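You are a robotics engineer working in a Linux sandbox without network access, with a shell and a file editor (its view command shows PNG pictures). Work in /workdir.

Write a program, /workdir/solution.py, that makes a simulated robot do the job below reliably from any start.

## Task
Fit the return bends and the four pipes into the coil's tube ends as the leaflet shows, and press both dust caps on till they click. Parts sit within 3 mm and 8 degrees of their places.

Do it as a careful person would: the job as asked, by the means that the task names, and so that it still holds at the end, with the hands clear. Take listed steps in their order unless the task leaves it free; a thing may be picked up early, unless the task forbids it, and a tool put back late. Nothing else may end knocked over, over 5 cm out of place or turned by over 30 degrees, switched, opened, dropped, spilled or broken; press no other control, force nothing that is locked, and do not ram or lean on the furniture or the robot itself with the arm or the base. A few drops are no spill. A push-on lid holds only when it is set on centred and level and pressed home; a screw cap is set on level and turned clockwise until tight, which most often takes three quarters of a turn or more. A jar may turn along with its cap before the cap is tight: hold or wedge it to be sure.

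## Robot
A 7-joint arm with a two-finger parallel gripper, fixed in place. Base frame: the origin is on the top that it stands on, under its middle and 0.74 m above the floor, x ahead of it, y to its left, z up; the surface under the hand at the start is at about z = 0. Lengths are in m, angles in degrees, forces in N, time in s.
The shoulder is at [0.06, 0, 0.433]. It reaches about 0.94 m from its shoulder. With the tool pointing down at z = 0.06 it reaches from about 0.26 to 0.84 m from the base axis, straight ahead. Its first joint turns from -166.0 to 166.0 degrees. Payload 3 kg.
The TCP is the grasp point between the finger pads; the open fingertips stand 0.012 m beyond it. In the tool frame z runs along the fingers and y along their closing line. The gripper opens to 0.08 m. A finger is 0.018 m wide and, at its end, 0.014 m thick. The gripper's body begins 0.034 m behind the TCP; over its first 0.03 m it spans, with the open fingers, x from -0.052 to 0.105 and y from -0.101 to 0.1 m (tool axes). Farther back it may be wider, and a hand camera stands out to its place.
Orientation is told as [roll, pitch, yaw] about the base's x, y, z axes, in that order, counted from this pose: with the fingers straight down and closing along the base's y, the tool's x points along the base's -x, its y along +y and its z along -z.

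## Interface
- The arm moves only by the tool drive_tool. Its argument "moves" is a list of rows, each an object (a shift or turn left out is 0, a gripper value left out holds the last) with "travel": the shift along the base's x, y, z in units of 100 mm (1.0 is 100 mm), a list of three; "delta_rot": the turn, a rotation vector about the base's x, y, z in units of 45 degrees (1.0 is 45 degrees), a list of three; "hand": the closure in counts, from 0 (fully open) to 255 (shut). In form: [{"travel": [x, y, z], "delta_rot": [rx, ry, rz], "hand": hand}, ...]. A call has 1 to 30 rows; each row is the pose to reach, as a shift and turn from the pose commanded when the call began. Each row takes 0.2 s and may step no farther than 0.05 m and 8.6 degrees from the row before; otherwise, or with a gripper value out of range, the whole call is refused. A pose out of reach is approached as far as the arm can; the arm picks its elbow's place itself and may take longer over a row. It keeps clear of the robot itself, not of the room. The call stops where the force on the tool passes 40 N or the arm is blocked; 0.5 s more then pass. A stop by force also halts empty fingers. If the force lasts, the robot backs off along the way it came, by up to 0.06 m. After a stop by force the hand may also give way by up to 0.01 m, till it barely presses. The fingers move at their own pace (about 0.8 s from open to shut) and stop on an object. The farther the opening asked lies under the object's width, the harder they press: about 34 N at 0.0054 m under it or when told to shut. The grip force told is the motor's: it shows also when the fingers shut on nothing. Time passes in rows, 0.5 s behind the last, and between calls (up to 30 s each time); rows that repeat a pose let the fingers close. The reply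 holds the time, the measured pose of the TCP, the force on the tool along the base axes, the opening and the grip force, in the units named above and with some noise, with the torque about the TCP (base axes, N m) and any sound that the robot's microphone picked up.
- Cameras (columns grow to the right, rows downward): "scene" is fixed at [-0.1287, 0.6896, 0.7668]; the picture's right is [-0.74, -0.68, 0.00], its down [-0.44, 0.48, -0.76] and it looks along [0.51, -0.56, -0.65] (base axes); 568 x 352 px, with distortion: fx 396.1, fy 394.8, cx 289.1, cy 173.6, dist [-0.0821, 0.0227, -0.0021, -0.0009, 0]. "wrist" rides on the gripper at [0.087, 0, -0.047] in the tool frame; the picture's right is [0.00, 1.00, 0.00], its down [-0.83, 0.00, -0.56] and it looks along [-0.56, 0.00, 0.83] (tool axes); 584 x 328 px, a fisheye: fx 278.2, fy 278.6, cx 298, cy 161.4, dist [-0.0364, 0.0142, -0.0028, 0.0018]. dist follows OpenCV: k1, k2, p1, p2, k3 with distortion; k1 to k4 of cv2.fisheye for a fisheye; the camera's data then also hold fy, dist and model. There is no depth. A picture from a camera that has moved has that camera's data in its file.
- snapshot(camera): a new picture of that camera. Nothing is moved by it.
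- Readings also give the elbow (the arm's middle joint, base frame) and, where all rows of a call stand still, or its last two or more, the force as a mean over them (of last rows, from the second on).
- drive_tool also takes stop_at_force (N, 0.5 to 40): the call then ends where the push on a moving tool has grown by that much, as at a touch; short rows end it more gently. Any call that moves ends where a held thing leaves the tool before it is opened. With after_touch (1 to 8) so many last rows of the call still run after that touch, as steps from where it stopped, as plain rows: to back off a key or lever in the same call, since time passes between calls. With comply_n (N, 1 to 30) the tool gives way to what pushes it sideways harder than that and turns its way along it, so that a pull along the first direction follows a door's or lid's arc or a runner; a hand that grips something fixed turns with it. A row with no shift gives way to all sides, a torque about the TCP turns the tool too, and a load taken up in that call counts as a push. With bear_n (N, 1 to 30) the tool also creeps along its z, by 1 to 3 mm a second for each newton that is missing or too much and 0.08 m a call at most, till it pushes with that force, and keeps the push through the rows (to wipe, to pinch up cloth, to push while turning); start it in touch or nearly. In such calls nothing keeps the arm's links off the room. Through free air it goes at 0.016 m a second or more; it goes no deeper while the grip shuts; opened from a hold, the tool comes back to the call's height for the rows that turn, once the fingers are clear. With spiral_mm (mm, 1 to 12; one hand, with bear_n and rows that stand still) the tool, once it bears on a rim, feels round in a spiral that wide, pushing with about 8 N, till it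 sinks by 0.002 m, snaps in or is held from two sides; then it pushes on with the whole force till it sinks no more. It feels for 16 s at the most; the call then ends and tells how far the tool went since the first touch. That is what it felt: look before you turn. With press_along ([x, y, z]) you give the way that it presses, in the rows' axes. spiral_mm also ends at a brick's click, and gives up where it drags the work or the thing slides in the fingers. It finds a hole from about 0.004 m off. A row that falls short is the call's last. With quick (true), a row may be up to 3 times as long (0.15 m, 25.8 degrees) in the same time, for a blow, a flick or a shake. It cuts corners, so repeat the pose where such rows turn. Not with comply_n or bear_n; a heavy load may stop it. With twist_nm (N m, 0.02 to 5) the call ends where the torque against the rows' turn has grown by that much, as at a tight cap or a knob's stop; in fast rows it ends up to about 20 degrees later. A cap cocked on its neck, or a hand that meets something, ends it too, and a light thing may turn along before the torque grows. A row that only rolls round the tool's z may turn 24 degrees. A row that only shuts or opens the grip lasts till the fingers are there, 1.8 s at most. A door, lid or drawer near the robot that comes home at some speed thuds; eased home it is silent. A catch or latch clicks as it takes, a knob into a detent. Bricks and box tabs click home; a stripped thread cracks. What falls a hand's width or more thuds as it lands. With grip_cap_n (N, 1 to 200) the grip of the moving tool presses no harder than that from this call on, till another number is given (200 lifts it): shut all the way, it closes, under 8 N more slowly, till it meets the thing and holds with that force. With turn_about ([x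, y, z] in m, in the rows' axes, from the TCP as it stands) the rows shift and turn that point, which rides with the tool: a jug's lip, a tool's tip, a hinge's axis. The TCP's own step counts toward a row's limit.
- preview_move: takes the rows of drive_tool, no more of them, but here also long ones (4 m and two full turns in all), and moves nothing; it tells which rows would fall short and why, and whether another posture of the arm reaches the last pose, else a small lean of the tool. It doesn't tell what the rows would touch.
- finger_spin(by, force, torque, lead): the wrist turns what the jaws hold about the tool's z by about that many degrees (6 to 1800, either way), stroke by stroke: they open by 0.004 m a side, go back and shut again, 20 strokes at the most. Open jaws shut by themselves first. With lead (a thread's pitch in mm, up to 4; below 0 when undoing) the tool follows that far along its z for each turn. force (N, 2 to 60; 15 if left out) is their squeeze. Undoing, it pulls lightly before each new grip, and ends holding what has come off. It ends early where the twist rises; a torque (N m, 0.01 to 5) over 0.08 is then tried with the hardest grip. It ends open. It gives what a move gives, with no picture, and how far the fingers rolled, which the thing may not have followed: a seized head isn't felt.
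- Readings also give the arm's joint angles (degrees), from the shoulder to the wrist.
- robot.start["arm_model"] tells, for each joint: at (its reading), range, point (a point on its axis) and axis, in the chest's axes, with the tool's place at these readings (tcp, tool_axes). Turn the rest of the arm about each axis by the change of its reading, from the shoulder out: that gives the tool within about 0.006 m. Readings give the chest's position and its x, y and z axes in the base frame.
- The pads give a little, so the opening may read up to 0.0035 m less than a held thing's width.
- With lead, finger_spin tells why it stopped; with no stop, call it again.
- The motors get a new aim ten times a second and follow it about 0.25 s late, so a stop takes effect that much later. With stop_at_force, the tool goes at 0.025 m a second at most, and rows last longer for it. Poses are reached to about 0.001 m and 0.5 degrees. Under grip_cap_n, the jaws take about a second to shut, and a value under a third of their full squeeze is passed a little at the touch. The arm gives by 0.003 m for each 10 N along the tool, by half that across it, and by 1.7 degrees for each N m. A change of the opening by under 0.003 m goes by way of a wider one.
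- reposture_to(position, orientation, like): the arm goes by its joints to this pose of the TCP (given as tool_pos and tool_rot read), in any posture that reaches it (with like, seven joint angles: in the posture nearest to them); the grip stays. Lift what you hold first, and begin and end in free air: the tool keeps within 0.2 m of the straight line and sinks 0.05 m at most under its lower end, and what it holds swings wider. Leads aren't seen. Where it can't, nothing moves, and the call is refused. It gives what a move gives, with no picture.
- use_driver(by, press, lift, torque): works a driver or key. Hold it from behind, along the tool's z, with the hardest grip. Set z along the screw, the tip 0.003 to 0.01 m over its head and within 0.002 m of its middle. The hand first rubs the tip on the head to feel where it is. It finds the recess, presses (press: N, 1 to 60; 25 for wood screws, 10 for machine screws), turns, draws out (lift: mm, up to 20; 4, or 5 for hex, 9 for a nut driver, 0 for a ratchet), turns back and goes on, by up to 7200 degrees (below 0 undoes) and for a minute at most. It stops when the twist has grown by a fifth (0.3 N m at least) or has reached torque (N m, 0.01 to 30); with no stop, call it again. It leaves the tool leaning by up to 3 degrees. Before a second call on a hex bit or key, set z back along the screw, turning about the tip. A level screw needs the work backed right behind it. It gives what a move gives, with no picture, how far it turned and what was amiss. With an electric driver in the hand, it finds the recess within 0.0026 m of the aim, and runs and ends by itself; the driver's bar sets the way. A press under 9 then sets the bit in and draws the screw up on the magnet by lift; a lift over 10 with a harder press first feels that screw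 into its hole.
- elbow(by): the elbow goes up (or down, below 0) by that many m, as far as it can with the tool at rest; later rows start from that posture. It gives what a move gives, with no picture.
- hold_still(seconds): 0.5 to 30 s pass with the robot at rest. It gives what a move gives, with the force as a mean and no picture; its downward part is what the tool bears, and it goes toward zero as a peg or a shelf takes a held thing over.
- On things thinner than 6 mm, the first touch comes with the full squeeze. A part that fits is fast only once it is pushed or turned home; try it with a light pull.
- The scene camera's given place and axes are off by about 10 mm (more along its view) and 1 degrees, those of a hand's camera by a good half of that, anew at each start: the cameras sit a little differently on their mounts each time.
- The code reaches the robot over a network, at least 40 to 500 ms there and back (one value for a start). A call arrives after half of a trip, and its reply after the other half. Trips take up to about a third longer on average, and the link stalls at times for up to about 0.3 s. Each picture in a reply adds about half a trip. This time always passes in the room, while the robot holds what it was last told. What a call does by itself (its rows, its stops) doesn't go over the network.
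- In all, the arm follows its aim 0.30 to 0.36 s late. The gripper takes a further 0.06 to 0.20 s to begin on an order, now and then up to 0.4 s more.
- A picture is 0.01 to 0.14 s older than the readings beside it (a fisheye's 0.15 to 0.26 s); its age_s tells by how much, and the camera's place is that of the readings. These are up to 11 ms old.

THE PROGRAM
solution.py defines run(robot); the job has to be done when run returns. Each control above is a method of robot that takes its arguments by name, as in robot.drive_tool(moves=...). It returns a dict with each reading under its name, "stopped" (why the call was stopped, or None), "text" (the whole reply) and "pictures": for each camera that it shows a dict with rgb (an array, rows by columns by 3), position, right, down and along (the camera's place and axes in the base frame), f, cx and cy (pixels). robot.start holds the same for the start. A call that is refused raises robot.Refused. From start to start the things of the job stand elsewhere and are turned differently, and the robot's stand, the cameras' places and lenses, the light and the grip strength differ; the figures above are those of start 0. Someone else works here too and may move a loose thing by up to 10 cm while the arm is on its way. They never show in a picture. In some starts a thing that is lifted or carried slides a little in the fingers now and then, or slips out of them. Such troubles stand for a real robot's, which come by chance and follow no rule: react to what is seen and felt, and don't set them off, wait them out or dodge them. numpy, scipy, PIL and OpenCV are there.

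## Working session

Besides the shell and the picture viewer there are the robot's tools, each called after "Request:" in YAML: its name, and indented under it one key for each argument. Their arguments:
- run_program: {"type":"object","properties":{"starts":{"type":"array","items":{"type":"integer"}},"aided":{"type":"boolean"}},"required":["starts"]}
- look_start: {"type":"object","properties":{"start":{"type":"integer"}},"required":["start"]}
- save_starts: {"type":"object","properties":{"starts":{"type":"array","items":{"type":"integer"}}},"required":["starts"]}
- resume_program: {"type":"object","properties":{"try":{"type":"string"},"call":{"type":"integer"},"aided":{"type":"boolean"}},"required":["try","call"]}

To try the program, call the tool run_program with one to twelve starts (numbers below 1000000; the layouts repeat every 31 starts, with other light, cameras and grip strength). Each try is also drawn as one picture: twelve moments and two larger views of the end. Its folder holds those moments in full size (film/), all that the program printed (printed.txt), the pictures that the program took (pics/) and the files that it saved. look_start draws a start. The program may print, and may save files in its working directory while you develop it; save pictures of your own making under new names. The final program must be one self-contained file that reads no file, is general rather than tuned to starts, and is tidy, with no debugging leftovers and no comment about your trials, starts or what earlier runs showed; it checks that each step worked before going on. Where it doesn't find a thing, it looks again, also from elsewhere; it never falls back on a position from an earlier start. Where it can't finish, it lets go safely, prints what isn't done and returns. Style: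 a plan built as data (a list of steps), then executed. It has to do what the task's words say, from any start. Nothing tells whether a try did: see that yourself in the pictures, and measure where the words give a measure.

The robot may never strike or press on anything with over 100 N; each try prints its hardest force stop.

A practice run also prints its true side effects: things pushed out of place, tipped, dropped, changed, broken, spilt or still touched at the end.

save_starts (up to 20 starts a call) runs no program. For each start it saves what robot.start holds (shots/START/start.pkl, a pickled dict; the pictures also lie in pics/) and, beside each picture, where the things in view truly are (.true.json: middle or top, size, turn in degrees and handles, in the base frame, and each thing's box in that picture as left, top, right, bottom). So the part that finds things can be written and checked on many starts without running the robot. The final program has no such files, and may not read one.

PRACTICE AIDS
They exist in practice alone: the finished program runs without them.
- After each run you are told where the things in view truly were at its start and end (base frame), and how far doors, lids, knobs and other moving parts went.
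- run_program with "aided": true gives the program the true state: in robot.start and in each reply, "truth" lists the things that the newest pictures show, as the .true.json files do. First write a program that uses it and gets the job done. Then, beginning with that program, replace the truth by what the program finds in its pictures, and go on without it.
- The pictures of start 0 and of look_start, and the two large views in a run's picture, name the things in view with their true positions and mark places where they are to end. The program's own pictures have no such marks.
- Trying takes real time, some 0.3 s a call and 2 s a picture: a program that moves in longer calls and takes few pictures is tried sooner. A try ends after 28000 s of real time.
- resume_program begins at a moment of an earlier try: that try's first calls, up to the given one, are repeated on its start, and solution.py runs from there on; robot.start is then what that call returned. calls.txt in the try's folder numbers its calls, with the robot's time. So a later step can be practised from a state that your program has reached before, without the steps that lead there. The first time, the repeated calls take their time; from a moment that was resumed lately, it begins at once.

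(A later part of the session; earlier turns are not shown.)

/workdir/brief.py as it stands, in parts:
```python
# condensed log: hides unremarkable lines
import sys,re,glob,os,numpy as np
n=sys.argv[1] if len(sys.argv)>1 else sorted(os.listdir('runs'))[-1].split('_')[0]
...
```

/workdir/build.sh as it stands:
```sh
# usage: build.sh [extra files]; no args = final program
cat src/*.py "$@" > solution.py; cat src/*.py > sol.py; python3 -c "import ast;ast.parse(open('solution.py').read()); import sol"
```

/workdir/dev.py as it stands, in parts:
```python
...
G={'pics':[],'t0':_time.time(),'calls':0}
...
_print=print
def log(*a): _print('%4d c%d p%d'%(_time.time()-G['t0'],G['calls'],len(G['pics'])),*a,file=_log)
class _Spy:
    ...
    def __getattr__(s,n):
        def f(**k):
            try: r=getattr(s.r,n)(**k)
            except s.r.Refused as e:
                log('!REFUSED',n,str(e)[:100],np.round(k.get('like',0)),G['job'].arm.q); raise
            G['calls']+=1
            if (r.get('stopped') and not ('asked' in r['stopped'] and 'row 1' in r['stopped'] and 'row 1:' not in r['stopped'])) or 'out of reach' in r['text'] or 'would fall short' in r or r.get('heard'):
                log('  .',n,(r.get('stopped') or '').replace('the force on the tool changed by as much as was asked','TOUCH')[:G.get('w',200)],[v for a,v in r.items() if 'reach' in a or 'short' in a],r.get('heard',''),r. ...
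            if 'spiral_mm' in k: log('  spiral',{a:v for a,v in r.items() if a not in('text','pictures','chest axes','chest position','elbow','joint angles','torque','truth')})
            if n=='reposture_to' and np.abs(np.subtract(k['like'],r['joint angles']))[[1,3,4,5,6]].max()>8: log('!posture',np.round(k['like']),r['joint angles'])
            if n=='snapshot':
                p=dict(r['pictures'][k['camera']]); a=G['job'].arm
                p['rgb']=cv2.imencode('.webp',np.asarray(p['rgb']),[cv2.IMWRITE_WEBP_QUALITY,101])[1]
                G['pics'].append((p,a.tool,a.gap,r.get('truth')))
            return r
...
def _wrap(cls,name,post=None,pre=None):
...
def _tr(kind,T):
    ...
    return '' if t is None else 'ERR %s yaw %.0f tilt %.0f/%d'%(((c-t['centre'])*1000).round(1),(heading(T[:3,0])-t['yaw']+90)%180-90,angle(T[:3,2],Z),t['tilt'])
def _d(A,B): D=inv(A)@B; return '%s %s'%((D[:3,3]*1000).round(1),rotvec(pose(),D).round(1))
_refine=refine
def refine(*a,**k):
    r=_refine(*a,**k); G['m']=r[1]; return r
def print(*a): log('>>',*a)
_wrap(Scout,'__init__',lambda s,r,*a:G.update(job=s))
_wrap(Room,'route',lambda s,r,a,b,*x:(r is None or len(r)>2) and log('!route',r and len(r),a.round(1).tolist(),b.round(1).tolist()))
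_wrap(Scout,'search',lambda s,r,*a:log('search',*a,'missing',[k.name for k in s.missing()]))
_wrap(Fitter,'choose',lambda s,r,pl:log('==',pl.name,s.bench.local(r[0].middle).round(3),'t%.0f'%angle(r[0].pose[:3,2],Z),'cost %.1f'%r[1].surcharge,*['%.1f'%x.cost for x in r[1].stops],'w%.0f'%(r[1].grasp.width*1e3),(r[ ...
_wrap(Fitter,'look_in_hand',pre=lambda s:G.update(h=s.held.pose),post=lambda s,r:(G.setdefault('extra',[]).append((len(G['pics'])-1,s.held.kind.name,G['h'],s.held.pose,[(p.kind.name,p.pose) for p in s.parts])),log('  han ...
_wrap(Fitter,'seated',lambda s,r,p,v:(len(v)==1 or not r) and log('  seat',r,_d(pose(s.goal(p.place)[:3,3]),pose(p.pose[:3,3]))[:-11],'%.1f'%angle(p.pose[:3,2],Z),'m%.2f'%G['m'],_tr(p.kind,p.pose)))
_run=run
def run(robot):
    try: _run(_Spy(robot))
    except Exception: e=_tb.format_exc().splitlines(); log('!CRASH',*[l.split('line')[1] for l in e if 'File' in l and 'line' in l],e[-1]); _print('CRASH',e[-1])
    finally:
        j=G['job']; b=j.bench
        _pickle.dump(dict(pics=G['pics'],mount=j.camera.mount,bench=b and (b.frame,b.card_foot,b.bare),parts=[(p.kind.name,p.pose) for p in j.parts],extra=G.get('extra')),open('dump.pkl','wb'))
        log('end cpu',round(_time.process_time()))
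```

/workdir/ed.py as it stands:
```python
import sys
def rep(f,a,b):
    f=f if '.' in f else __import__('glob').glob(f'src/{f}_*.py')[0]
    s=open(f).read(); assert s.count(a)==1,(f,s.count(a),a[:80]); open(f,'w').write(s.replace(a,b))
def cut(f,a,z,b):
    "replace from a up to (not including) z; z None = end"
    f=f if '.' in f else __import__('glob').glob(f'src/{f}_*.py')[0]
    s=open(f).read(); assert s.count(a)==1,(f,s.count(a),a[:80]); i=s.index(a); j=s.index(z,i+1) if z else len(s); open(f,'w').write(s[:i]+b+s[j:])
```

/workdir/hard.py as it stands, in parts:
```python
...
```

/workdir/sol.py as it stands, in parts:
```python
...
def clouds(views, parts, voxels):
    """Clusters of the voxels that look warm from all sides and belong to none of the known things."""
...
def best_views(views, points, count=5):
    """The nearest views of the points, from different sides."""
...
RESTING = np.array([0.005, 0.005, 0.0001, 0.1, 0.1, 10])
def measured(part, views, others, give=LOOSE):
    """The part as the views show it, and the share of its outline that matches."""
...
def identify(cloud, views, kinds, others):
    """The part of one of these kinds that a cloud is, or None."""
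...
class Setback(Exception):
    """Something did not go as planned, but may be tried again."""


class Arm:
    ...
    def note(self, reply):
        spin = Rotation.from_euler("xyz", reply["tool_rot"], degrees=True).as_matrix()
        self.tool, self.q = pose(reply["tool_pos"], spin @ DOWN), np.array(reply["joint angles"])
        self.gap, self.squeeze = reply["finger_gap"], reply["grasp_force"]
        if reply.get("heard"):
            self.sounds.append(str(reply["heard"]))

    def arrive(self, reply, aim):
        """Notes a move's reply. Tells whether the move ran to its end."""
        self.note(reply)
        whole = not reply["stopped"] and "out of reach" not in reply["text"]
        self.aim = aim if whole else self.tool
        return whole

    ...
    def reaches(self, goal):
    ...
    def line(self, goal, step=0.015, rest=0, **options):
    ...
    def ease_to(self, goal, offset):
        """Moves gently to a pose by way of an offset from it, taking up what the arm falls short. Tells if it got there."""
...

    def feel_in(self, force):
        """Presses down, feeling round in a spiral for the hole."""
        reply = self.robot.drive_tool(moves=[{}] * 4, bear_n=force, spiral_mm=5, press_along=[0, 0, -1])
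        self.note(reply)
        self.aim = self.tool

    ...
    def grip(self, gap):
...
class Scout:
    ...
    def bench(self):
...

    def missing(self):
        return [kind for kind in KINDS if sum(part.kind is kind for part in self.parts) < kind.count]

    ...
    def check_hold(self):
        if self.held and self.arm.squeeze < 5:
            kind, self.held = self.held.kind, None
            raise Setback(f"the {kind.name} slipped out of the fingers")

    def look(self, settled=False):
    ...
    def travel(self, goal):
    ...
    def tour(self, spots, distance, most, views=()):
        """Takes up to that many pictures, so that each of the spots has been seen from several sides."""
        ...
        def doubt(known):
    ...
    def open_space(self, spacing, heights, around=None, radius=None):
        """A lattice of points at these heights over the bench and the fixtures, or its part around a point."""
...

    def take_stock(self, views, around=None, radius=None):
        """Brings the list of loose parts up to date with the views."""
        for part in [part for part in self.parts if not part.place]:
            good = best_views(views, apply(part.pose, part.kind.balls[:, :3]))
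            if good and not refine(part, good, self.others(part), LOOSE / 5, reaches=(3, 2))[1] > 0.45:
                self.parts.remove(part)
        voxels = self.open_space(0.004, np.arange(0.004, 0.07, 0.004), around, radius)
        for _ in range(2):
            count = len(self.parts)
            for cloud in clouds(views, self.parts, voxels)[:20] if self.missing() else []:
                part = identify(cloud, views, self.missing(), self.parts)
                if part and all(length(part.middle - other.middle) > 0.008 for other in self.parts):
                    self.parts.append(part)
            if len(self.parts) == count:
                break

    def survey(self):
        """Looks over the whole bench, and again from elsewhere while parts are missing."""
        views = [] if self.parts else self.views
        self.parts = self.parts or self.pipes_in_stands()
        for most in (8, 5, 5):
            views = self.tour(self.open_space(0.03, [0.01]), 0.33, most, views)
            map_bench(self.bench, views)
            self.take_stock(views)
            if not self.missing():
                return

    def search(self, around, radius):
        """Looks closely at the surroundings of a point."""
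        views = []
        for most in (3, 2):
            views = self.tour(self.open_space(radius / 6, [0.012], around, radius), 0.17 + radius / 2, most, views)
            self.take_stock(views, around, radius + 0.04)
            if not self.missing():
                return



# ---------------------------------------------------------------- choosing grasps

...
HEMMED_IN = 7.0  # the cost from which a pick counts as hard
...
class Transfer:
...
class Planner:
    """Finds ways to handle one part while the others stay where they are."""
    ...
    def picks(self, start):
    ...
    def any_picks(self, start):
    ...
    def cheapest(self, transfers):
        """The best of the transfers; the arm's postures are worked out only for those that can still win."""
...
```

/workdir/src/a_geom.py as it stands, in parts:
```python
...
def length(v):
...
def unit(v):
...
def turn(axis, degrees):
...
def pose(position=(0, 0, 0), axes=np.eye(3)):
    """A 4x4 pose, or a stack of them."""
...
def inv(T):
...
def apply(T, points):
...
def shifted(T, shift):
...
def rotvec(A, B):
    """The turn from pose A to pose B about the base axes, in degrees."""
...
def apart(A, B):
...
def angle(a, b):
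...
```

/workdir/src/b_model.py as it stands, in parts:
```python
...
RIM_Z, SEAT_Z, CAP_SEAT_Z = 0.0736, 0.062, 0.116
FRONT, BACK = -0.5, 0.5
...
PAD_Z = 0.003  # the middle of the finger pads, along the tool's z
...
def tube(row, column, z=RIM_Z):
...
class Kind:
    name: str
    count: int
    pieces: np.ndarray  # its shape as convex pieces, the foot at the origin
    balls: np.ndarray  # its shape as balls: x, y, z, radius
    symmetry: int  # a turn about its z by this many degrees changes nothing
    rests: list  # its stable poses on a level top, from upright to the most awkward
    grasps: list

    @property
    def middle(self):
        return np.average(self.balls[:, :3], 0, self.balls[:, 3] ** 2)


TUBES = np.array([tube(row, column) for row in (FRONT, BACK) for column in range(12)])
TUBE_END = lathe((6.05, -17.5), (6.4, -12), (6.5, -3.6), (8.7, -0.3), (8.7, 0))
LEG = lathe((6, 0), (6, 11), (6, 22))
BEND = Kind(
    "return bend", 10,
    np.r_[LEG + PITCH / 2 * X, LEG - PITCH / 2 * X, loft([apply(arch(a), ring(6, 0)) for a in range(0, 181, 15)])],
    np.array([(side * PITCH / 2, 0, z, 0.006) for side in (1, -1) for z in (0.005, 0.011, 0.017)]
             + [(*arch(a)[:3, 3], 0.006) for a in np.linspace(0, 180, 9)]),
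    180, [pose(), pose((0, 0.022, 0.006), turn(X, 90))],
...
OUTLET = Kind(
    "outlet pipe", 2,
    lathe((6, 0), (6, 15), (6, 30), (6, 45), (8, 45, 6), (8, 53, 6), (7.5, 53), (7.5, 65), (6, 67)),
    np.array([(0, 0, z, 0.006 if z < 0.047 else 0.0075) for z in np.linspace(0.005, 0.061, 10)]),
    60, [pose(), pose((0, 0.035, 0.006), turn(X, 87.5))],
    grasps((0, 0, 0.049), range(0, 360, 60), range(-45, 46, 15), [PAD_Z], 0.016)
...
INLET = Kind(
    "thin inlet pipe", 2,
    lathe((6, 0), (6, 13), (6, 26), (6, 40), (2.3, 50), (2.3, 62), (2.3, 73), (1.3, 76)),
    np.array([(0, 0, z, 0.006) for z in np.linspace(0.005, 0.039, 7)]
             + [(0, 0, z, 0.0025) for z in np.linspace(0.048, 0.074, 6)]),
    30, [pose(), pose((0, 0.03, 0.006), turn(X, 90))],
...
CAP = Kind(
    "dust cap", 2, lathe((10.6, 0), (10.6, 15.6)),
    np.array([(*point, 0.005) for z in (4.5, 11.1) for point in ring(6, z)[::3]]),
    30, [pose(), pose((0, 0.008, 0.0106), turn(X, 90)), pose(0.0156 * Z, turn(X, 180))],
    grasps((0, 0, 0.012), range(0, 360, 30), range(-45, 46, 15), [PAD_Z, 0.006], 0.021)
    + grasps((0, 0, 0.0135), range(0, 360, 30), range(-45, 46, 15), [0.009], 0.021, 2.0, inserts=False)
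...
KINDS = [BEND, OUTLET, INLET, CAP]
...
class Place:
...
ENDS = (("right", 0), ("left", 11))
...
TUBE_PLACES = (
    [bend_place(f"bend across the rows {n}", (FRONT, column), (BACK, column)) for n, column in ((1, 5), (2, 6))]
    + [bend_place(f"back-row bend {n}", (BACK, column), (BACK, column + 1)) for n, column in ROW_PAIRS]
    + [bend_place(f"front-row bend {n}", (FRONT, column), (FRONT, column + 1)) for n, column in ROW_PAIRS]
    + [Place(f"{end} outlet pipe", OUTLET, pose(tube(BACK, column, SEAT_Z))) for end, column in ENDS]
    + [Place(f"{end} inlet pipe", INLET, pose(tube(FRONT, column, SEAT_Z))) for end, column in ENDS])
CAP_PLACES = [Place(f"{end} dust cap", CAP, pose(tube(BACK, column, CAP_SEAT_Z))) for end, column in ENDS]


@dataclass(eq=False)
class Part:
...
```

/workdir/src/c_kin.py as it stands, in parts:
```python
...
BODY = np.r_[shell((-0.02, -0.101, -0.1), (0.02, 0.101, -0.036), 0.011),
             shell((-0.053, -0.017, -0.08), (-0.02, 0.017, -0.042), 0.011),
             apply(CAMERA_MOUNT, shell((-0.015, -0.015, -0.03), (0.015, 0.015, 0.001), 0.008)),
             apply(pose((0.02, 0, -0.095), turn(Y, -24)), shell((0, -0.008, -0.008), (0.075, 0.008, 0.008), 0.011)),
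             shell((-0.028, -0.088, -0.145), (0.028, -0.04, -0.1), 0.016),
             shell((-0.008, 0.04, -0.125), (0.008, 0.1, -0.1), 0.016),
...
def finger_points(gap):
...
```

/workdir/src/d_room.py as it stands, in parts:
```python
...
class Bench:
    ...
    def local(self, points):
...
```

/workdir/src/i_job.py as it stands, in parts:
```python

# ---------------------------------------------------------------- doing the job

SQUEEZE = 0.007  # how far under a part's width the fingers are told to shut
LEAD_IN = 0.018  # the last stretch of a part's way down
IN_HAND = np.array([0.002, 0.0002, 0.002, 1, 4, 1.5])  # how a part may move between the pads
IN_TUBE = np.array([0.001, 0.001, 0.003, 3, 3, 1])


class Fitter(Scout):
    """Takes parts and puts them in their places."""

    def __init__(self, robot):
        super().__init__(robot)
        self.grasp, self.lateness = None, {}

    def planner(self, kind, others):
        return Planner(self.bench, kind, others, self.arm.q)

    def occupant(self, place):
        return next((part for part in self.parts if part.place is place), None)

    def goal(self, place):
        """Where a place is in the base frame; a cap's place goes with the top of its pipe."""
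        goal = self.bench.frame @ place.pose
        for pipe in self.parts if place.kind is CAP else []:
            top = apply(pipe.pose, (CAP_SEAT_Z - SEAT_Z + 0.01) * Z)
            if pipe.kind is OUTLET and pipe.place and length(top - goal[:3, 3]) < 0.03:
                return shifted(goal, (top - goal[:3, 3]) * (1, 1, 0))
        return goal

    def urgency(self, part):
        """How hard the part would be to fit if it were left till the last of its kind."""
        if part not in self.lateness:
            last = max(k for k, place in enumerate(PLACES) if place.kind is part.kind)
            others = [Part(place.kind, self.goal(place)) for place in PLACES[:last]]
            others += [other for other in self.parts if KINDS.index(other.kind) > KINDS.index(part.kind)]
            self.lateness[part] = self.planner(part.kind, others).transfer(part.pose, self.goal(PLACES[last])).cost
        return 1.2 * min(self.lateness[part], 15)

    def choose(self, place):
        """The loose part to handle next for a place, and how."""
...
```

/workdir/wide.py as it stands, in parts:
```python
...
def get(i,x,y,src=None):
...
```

```bash
cd /workdir && python3 - <<'E'
from ed import *
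rep('f','''        self.gap, self.squeeze = reply["finger_gap"], reply["grasp_force"]
''','''        self.gap, self.squeeze, self.support = reply["finger_gap"], reply["grasp_force"], reply["contact_force"][2]
''')
rep('f','''    def feel_in(self, force):''','''    def lower(self, depth, force):
        """Goes down by about that much, or as far as it takes till the tool bears on something."""
        for stretch in (depth + force / 4000, 0.003, 0.003, 0.003):
            whole = self.line(shifted(self.aim, -stretch * Z), step=0.002, rest=1, stop_at_force=force)
            if not whole or self.support > 2:
                return

    def feel_in(self, force):''')
cut('g','    def take_stock','    def survey','''    def take_stock(self, views, around=None, radius=None):
        """Brings the list of loose parts up to date with the views."""
        for part in self.loose():
            good = best_views(views, part.spine)
            if len(good) >= 2 and (around is None or length((part.middle - around)[:2]) < radius):
                seen, match = measured(part, good, self.others(part))
                if match < 0.45 or length(seen.middle - part.middle) > 0.004:
                    self.parts.remove(part)
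                elif match > 0.6 and not part.in_stand:
                    part.pose = seen.pose
        voxels = self.open_space(0.004, np.arange(0.004, 0.07, 0.004), around, radius)
        for _ in range(2):
            count = len(self.parts)
            for cloud in clouds(views, self.parts, voxels)[:20] if self.missing() else []:
                part = identify(cloud, views, self.missing(), self.parts)
                if part and all(length(part.middle - other.middle) > 0.008 for other in self.parts):
                    self.parts.append(part)
                    part.place = next((place for place in PLACES if self.sits_in(part, place)), None)
            if len(self.parts) == count:
                break

''')
rep('g','''    def missing(self):''','''    def loose(self):
        return [part for part in self.parts if not part.place]

    def goal(self, place):
        """Where a place is in the base frame; a cap's place goes with the top of its pipe."""
        goal = self.bench.frame @ place.pose
        for pipe in self.parts if place.kind is CAP else []:
            top = apply(pipe.pose, (CAP_SEAT_Z - SEAT_Z + 0.01) * Z)
            if pipe.kind is OUTLET and pipe.place and length(top - goal[:3, 3]) < 0.03:
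                return shifted(goal, (top - goal[:3, 3]) * (1, 1, 0))
        return goal

    def sits_in(self, part, place):
        off = inv(self.goal(place)) @ part.pose
        in_line = part.kind is not BEND or abs(off[1, 0]) < 0.1
        return part.kind is place.kind and length(off[:3, 3]) < 0.0025 and angle(off[:3, 2], Z) < 6.5 and in_line

    def missing(self):''')
rep('b','''CAP_PLACES = [Place(f"{end} dust cap", CAP, pose(tube(BACK, column, CAP_SEAT_Z))) for end, column in ENDS]
''','''CAP_PLACES = [Place(f"{end} dust cap", CAP, pose(tube(BACK, column, CAP_SEAT_Z))) for end, column in ENDS]
PLACES = TUBE_PLACES + CAP_PLACES
''')
rep('b','''    @property
    def pieces(self):
        return apply(self.pose, self.kind.pieces)
''','''    @property
    def pieces(self):
        return apply(self.pose, self.kind.pieces)

    @property
    def spine(self):
        return apply(self.pose, self.kind.balls[:, :3])

    @property
    def in_stand(self):
        return self.kind in (OUTLET, INLET) and self.pose[2, 2] > 0.9 and self.pose[2, 3] < 0.02
''')
rep('f','''    """Something did not go as planned, but may be tried again."""
''','''    """Something did not go as planned, but may be tried again after a look round a point."""

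    def __init__(self, what, around=None, radius=0.12):
        super().__init__(what)
        self.around, self.radius = around, radius
''')
rep('g','''raise Setback(f"the {kind.name} slipped out of the fingers")''','''raise Setback(f"the {kind.name} slipped out of the fingers", self.arm.tool[:3, 3], 0.18)''')
cut('g','    def search',None,'''    def search(self, around, radius):
        """Looks closely at the surroundings of a point, and farther afield for a part that has gone."""
        views = []
        for most, reach in ((3, radius), (3, radius + 0.08)):
            spots = self.open_space(reach / 6, [0.012], around, reach)
            if len(spots):
                views = self.tour(spots, 0.17 + reach / 2, most, views)
                self.take_stock(views, around, reach + 0.04)
            if not self.missing():
                return
        self.survey()
''')
open('src/i_job.py','w').write('''

# ---------------------------------------------------------------- doing the job

SQUEEZE = 0.007  # how far under a part's width the fingers are told to shut
LEAD_IN = 0.018  # the last stretch of a part's way down
IN_HAND = np.array([0.002, 0.0002, 0.002, 1, 4, 1.5])  # how a part may move between the pads
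IN_TUBE = np.array([0.0002, 0.0002, 0.002, 2, 2, 0.5])
ON_PIPE = np.array([0.001, 0.001, 0.0005, 1, 1, 0.5])


class Handler(Scout):
    """Takes parts and puts them down."""

    def __init__(self, robot):
        super().__init__(robot)
        self.grasp = None
        self.failures = []  # tool poses that have not worked

    def planner(self, kind, others):
        return Planner(self.bench, kind, others, self.arm.q, self.failures, self.rng)

    def hover_over(self, stop):
        self.travel(stop.hover)
        if not self.arm.reaches(stop.tool):
            self.failures.append(stop.tool)
            raise Setback("the arm would fall short")

    def take(self, part, transfer):
        """Grasps a part and lifts it into free air."""
        arm, pick, grasp = self.arm, transfer.stops[0], transfer.grasp
        self.hover_over(pick)
        arm.grip(pick.gap)
        view, hover = self.look(settled=True), arm.tool
        seen, match = refine(part, [view], self.others(part), RESTING)
        if match < 0.45 or length(apply(seen, part.kind.middle) - part.middle) > 0.004:
            self.parts.remove(part)
            raise Setback(f"the {part.kind.name} is not where it was", part.middle)
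        if part.kind is not BEND and part.pose[2, 2] ** 2 > 0.5:
            seen = pose(seen[:3, 3], part.pose[:3, :3])
        tool, part.pose = seen @ inv(part.pose) @ pick.tool, seen
        arrived = arm.ease_to(tool, unit(hover[:3, 3] - tool[:3, 3]) * 0.025)
        if arrived:
            arm.grip(grasp.width - SQUEEZE if grasp.inserts else 0)
        slack = 0.0035 if grasp.inserts else 0.01
        if not arrived or arm.gap < 0.007 or abs(arm.gap - grasp.width + 0.001) > slack:
            self.failures.append(pick.tool)
            arm.grip(pick.gap)
            arm.line(hover, stop_at_force=15)
            raise Setback(f"the fingers did not get hold of the {part.kind.name}", part.middle)
        self.parts.remove(part)
        offset = apply(inv(arm.tool), tool[:3, 3]) * (1, 0, 1)
        self.held, self.grasp = Part(part.kind, shifted(inv(grasp.tool), offset)), grasp
        arm.line(hover, stop_at_force=15)
        self.check_hold()

    def look_in_hand(self):
        """Measures how the part sits between the fingers. Tells whether that is much as it was."""
        view, before = self.look(), self.held.pose
        self.check_hold()
        pads = view.tool @ pose(self.grasp.contact)

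        def match(slide, swivel, give, reaches):
            guess = pose(-slide * Z) @ pads @ pose(axes=turn(Y, swivel)) @ inv(pads) @ view.tool @ before
            return refine(Part(self.held.kind, guess), [view], self.parts, give, pads, reaches)

        unmoved = match(0, 0, IN_HAND / 20, (2,))[1]
        if unmoved < 0.7:
            seen, moved = max((match(slide, swivel, IN_HAND, (8, 4, 2)) for slide in (0, 0.005)
                               for swivel in (0, -12, 12)), key=lambda found: found[1])
            if moved > max(unmoved + 0.2, 0.6):
                self.held.pose = inv(view.tool) @ seen
        return np.less(apart(self.held.pose, before), (0.003, 4)).all()

    def hold(self):
        """The part in the fingers, as a pick that has been made."""
        return [Transfer(replace(self.grasp, tool=inv(self.held.pose)), surcharge=0)]

    def carry(self, stop):
        """Brings the held part over a stop, or over another one for the same spot if it has moved in the fingers."""
        for _ in range(5):
            self.travel(stop.hover)
            if stop.spot[2, 2] < 0.9 or self.look_in_hand():
                if self.arm.reaches(stop.tool):
                    return stop
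                self.failures.append(stop.tool)
            stops = self.planner(self.held.kind, self.parts).transfer(self.hold(), stop.spot).stops
            if not stops:
                break
            stop = stops[0]
        raise Setback(f"the {self.held.kind.name} cannot be put there as it is held")

    def press_home(self, tool):
        """Pushes the held part into its tubes or onto its pipe. Tells whether it went in."""
        arm, capping = self.arm, self.held.kind is CAP
        arm.sounds.clear()
        arm.lower(LEAD_IN, 10)
        if 0.003 < arm.tool[2, 3] - tool[2, 3] < LEAD_IN and not arm.clicked:
            arm.feel_in(10)
        return arm.clicked if capping else arm.tool[2, 3] - tool[2, 3] < 0.007

    def put(self, stop):
        """Lowers the held part till it bears at a stop, lets go and withdraws."""
        arm = self.arm
        for _ in range(2):
            stop = self.carry(stop)
            height, tool = arm.tool[2, 3], stop.spot @ inv(self.held.pose)
            down = arm.ease_to(shifted(tool, LEAD_IN * Z), 0.01 * Z)
            if stop.spot[2, 3] > 0.05:
                down = down and self.press_home(tool)
            else:
                arm.lower(LEAD_IN if down else 0, 3)
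                down = True
            if down and arm.squeeze > 5:
                arm.line(arm.tool)
                arm.grip(max(stop.gap, arm.gap + 0.004))
                self.parts.append(Part(self.held.kind, stop.spot))
                self.held = None
            arm.line(shifted(arm.aim, (height - arm.aim[2, 3]) * Z), stop_at_force=15)
            if not self.held:
                return self.parts[-1]
            self.check_hold()
        self.failures.append(stop.tool)
        raise Setback(f"the {self.held.kind.name} does not go down all the way", stop.spot[:3, 3], 0.06)

    def put_aside(self, stop):
        """Puts the held part on a resting place and sees how it has come to rest."""
        part = self.put(stop)
        self.parts.remove(part)
        self.search(part.middle, 0.05)


class Fitter(Handler):
    """Gets the parts into their places."""

    def __init__(self, robot):
        super().__init__(robot)
        self.plights = {}

    def occupant(self, place):
        return next((part for part in self.parts if part.place is place), None)

    def next_goal(self, kind):
        return next(self.goal(place) for place in PLACES if place.kind is kind and not self.occupant(place))

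    def plight(self, part):
        """How hard the part would be to pick up if it were left till the last of its kind."""
        if part not in self.plights:
            last = max(k for k, place in enumerate(PLACES) if place.kind is part.kind)
            others = [Part(place.kind, self.goal(place)) for place in PLACES[:last]]
            others += [other for other in self.parts if KINDS.index(other.kind) > KINDS.index(part.kind)]
            planner = self.planner(part.kind, others)
            self.plights[part] = min(planner.cheapest(planner.picks(part.pose)).cost, 15)
        return self.plights[part]

    def way_aside(self, part):
        """How to get a part to a resting place, or first the loose part that is in the way of that."""
        def detour(part, others):
            planner = self.planner(part.kind, others)
            return planner.detour(planner.any_picks(part.pose), part.middle, self.next_goal(part.kind))

        transfer = detour(part, self.others(part))
        near = [other for other in self.loose()
                if other is not part and not other.in_stand and length(other.middle - part.middle) < 0.15]
        if near and (not transfer.stops or transfer.stops[0].cost > 3):
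            ideal = detour(part, [other for other in self.others(part) if other not in near])
            if ideal.cost + 3 < transfer.cost:
                hand = apply(ideal.stops[0].tool, np.r_[BODY, finger_points(ideal.stops[0].gap)])
                obstacle = min(near, key=lambda other: length(hand[:, None] - other.spine).min())
                clearing = detour(obstacle, self.others(obstacle))
                if clearing.stops:
                    return obstacle, clearing
        return part, transfer

    def choose(self, place):
        """The loose part to handle next for a place, how, and whether that fits it."""
        for part in sorted(self.loose(), key=self.plight):
            if self.plight(part) > HEMMED_IN and not part.in_stand:
                self.plights[part] = HEMMED_IN
                self.search(part.middle, 0.04)
                first, transfer = self.way_aside(part) if part in self.parts else (part, Transfer())
                if transfer.stops and transfer.stops[0].cost < 12:
                    del self.plights[part]
                    return first, transfer, False
        options = []
        for part in self.loose():
            if part.kind is place.kind:
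                planner = self.planner(part.kind, self.others(part))
                options.append((part, planner.transfer(planner.picks(part.pose), self.goal(place)), True))
        for part, _, _ in sorted(options, key=lambda option: -option[0].pose[2, 2]):
            if min(transfer.cost - 25 * (not final) for _, transfer, final in options) > 12 and not part.in_stand:
                first, transfer = self.way_aside(part)
                options.append((first, replace(transfer, surcharge=transfer.surcharge + 1), False))
        options = [option for option in options if option[1].stops]
        if not options:
            self.survey()
            raise Setback(f"no {place.kind.name} is to be had")
        return min(options, key=lambda option: option[1].cost - 1.2 * min(self.plight(option[0]), HEMMED_IN))

    def seated(self, part, views):
        """Measures a fitted part. Tells whether it sits in its place."""
        give = ON_PIPE if part.kind is CAP else IN_TUBE
        seen, match = refine(part, best_views(views, part.spine), self.others(part), give, part.pose)
        seen = shifted(seen, max(self.goal(part.place)[2, 3] - seen[2, 3], 0) * Z)
        if match > 0.4 and self.sits_in(Part(part.kind, seen), part.place):
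            part.pose = seen
        return part.pose is seen

    def confirm(self, part, views):
        """Makes sure that a fitted part sits in its place, looking closer in case of doubt."""
        if not self.seated(part, views) and not self.seated(part, self.tour(part.spine, 0.17, 3)):
            self.parts.remove(part)
            raise Setback(f"the {part.place.name} does not sit right", part.middle, 0.06)

    def fit(self, place):
        while not self.occupant(place):
            part, transfer, final = self.choose(place)
            self.take(part, transfer)
            if not final:
                self.put_aside(transfer.stops[1])
                raise Setback(f"a {part.kind.name} had to be moved first")
            part = self.put(transfer.stops[1])
            part.place = place
            self.confirm(part, [self.look()])

    def inspect(self, places):
        """Looks at the places from several sides, after filling any that has been found wanting."""
        for place in places:
            self.fit(place)
        views = []
        for side in (-1, 1):
            parts = [self.occupant(place) for place in places if side * place.pose[1, 3] > 0]
            views += self.tour(np.concatenate([part.spine for part in parts]), 0.2, 3)
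        for place in places:
            self.confirm(self.occupant(place), views)

    def recover(self, setback):
        """Frees the hand and has a look round after a setback."""
        if self.held:
            kind = self.held.kind
            stops = self.planner(kind, self.parts).detour(self.hold(), self.arm.tool[:3, 3], self.next_goal(kind)).stops
            if not stops:
                raise Setback(f"there is nowhere to put the {kind.name} down")
            self.put_aside(stops[0])
        if setback.around is not None:
            self.arm.grip(0.06)
            self.search(setback.around, setback.radius)

    def persist(self, action, *arguments):
        """Tries a step again after each setback, for a while."""
        setback = None
        for _ in range(14):
            try:
                if setback:
                    self.recover(setback)
                return action(self, *arguments)
            except Setback as latest:
                print(latest)
                setback = latest
        raise setback

    def withdraw(self):
        """Lets go of anything held once it is borne from below, and takes the hand clear."""
        if self.held:
            self.arm.line(shifted(self.arm.tool, -self.arm.tool[2, 3] * Z), stop_at_force=3)
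            self.arm.grip(self.arm.gap + 0.008)
            self.held = None
        self.arm.line(shifted(self.arm.tool, max(0.25 - self.arm.tool[2, 3], 0) * Z), stop_at_force=15)


PLAN = ([("find the coil", Fitter.find_coil), ("measure the coil", Fitter.measure_coil),
         ("find the parts", Fitter.survey)]
        + [(f"fit the {place.name}", Fitter.fit, place) for place in TUBE_PLACES]
        + [("check the bends and the pipes", Fitter.inspect, TUBE_PLACES)]
        + [(f"press on the {place.name}", Fitter.fit, place) for place in CAP_PLACES]
        + [("check the piped coil", Fitter.inspect, PLACES)])


def run(robot):
    fitter, left = Fitter(robot), list(PLAN)
    try:
        while left:
            fitter.persist(*left[0][1:])
            left.pop(0)
    except (Setback, robot.Refused) as reason:
        print(f"Not done ({reason}):", "; ".join(step[0] for step in left))
    else:
        print("All the parts are in their places, and both caps have clicked.")
    fitter.withdraw()
''')
rep('f','''    def arrive(self, reply, aim):''','''    @property
    def clicked(self):
        return any(word in sound for sound in self.sounds for word in ("snap", "click"))

    def arrive(self, reply, aim):''')
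cut('dev.py',"            if 'spiral_mm' in k","            if n=='reposture_to' and","")
cut('dev.py',"def _d(A,B)","_run=run",'''def _d(A,B): D=inv(A)@B; return '%s %s'%((D[:3,3]*1000).round(1),rotvec(pose(),D).round(1))
_refine=refine
def refine(*a,**k):
    r=_refine(*a,**k); G['m']=r[1]; G.setdefault('ms',[]).append(r[1]); return r
def print(*a): log('>>',*a); G['last']=a
_wrap(Scout,'__init__',lambda s,r,*a:G.update(job=s))
_wrap(Room,'route',lambda s,r,a,b,*x:(r is None) and log('!route',a.round().tolist(),b.round().tolist()))
_wrap(Scout,'take_stock',lambda s,r,v,*a:G.setdefault('stock',[]).append((len(G['pics']),len(v),a,[(p.kind.name,p.pose,p.place and p.place.name) for p in s.parts])) or s.missing() and log('stock missing',[k.name for k in s.missing()]))
_wrap(Fitter,'choose',lambda s,r,pl:log('==',pl.name,'' if r[0].kind is pl.kind else r[0].kind.name,s.bench.local(r[0].middle).round(3),'t%.0f'%angle(r[0].pose[:3,2],Z),'cost %.1f'%r[1].surcharge,*['%.1f'%x.cost for x in r[1].stops],'w%.0f'%(r[1].grasp.width*1e3),(r[1].grasp.tool[:3,3]*1e3).round(),'tilt%.0f'%angle(r[1].grasp.tool[:3,2],-Z),'' if r[2] else 'DETOUR %s t%.0f'%(s.bench.local(r[1].stops[1].spot[:3,3]).round(2),angle(r[1].stops[1].spot[:3,2],Z))))
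def _hand(s,r):
    G.setdefault('extra',[]).append((len(G['pics'])-1,s.held.kind.name,G['h'],s.held.pose,[(p.kind.name,p.pose) for p in s.parts],s.grasp.contact,s.grasp.width))
    same=s.held.pose is G['h']
    log('  hand','m%.2f/%.2f'%(G['ms'][0],max(G['ms'])),'' if same else 'MOVED '+_d(pose(PAD_Z*Z),s.held.pose@inv(G['h'])@pose(PAD_Z*Z)),_tr(s.held.kind,s.arm.tool@s.held.pose))
_wrap(Fitter,'look_in_hand',pre=lambda s:G.update(h=s.held.pose,ms=[]),post=_hand)
_wrap(Fitter,'seated',lambda s,r,p,v:(not r) and log('  seat',r,p.place.name,len(v),'m%.2f'%G['m'],_tr(p.kind,p.pose)))
_wrap(Fitter,'press_home',lambda s,r,t:(not r or abs(s.arm.tool[2,3]-t[2,3])>.002) and log('  press',r,'%.1f'%(1e3*(s.arm.tool[2,3]-t[2,3]))))
''')
rep('dev.py',"extra=G.get('extra')","extra=G.get('extra'),stock=G.get('stock')")
rep('dev.py',"log('end cpu',round(_time.process_time()))","log('end cpu',round(_time.process_time())); _print(str(G.get('last'))[:100])")
open('brief.py','w').write('''# condensed log: hides unremarkable lines.  brief.py [NNN[_start]]
import sys,re,glob,os,numpy as np
n=sys.argv[1] if len(sys.argv)>1 else sorted(os.listdir('runs'))[-1].split('_')[0]
os.system('date'); a,_,b=n.partition('_')
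for d in sorted(glob.glob('runs/%03d_start%s'%(int(a),b or '*'))):
    if not os.path.exists(d+'/log.txt'): print('##',d,'no log'); continue
    L=open(d+'/log.txt').read().splitlines(); s=int(d.split('start')[1])
    print('##',s,'L%d'%(s%31),'spirals',sum('it sank' in l for l in L),L[-1] if L else ''); head=None
    for l in L[:-1] if 'end cpu' in L[-1] else L:
        l=re.sub(r'\\s+',' ',l).replace(',','').replace('[ ','[').replace(' ]',']').replace('. ',' ').replace('.]',']').replace('[]','').replace('stopped in ','').replace('drive_tool','').replace('-row bend','').replace('bend across the rows','across').replace('return ','').strip(); l=re.sub(r'; the commanded pose[^\\[]*','',l)
        l=re.sub(r'\\b0\\.','.',l.split(' ',1)[-1])[:int(os.environ.get('W',200))]
        if '==' in l and 'DETOUR' not in l: head=l; continue
        m=re.search(r'ERR \\[(.*?)\\] yaw (\\S+) tilt (\\d+)/(\\d+)',l)
        fine=not m or (np.linalg.norm([float(x) for x in m[1].split()])<2.5 and abs(int(m[3])-int(m[4]))<5)
        if not os.environ.get('V'):
            if fine and ' hand m' in l and (m or 'MOVED' not in l): continue
            if ' snap ' in l or '!posture' in l or 'TOUCH' in l or 'it sank' in l or 'moved first' in l or 'All the parts' in l: continue
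        if head and 'DETOUR' not in l: print(head)
        head=None; print(l)
''')
E
sh build.sh dev.py
```

```text
(no output)
```

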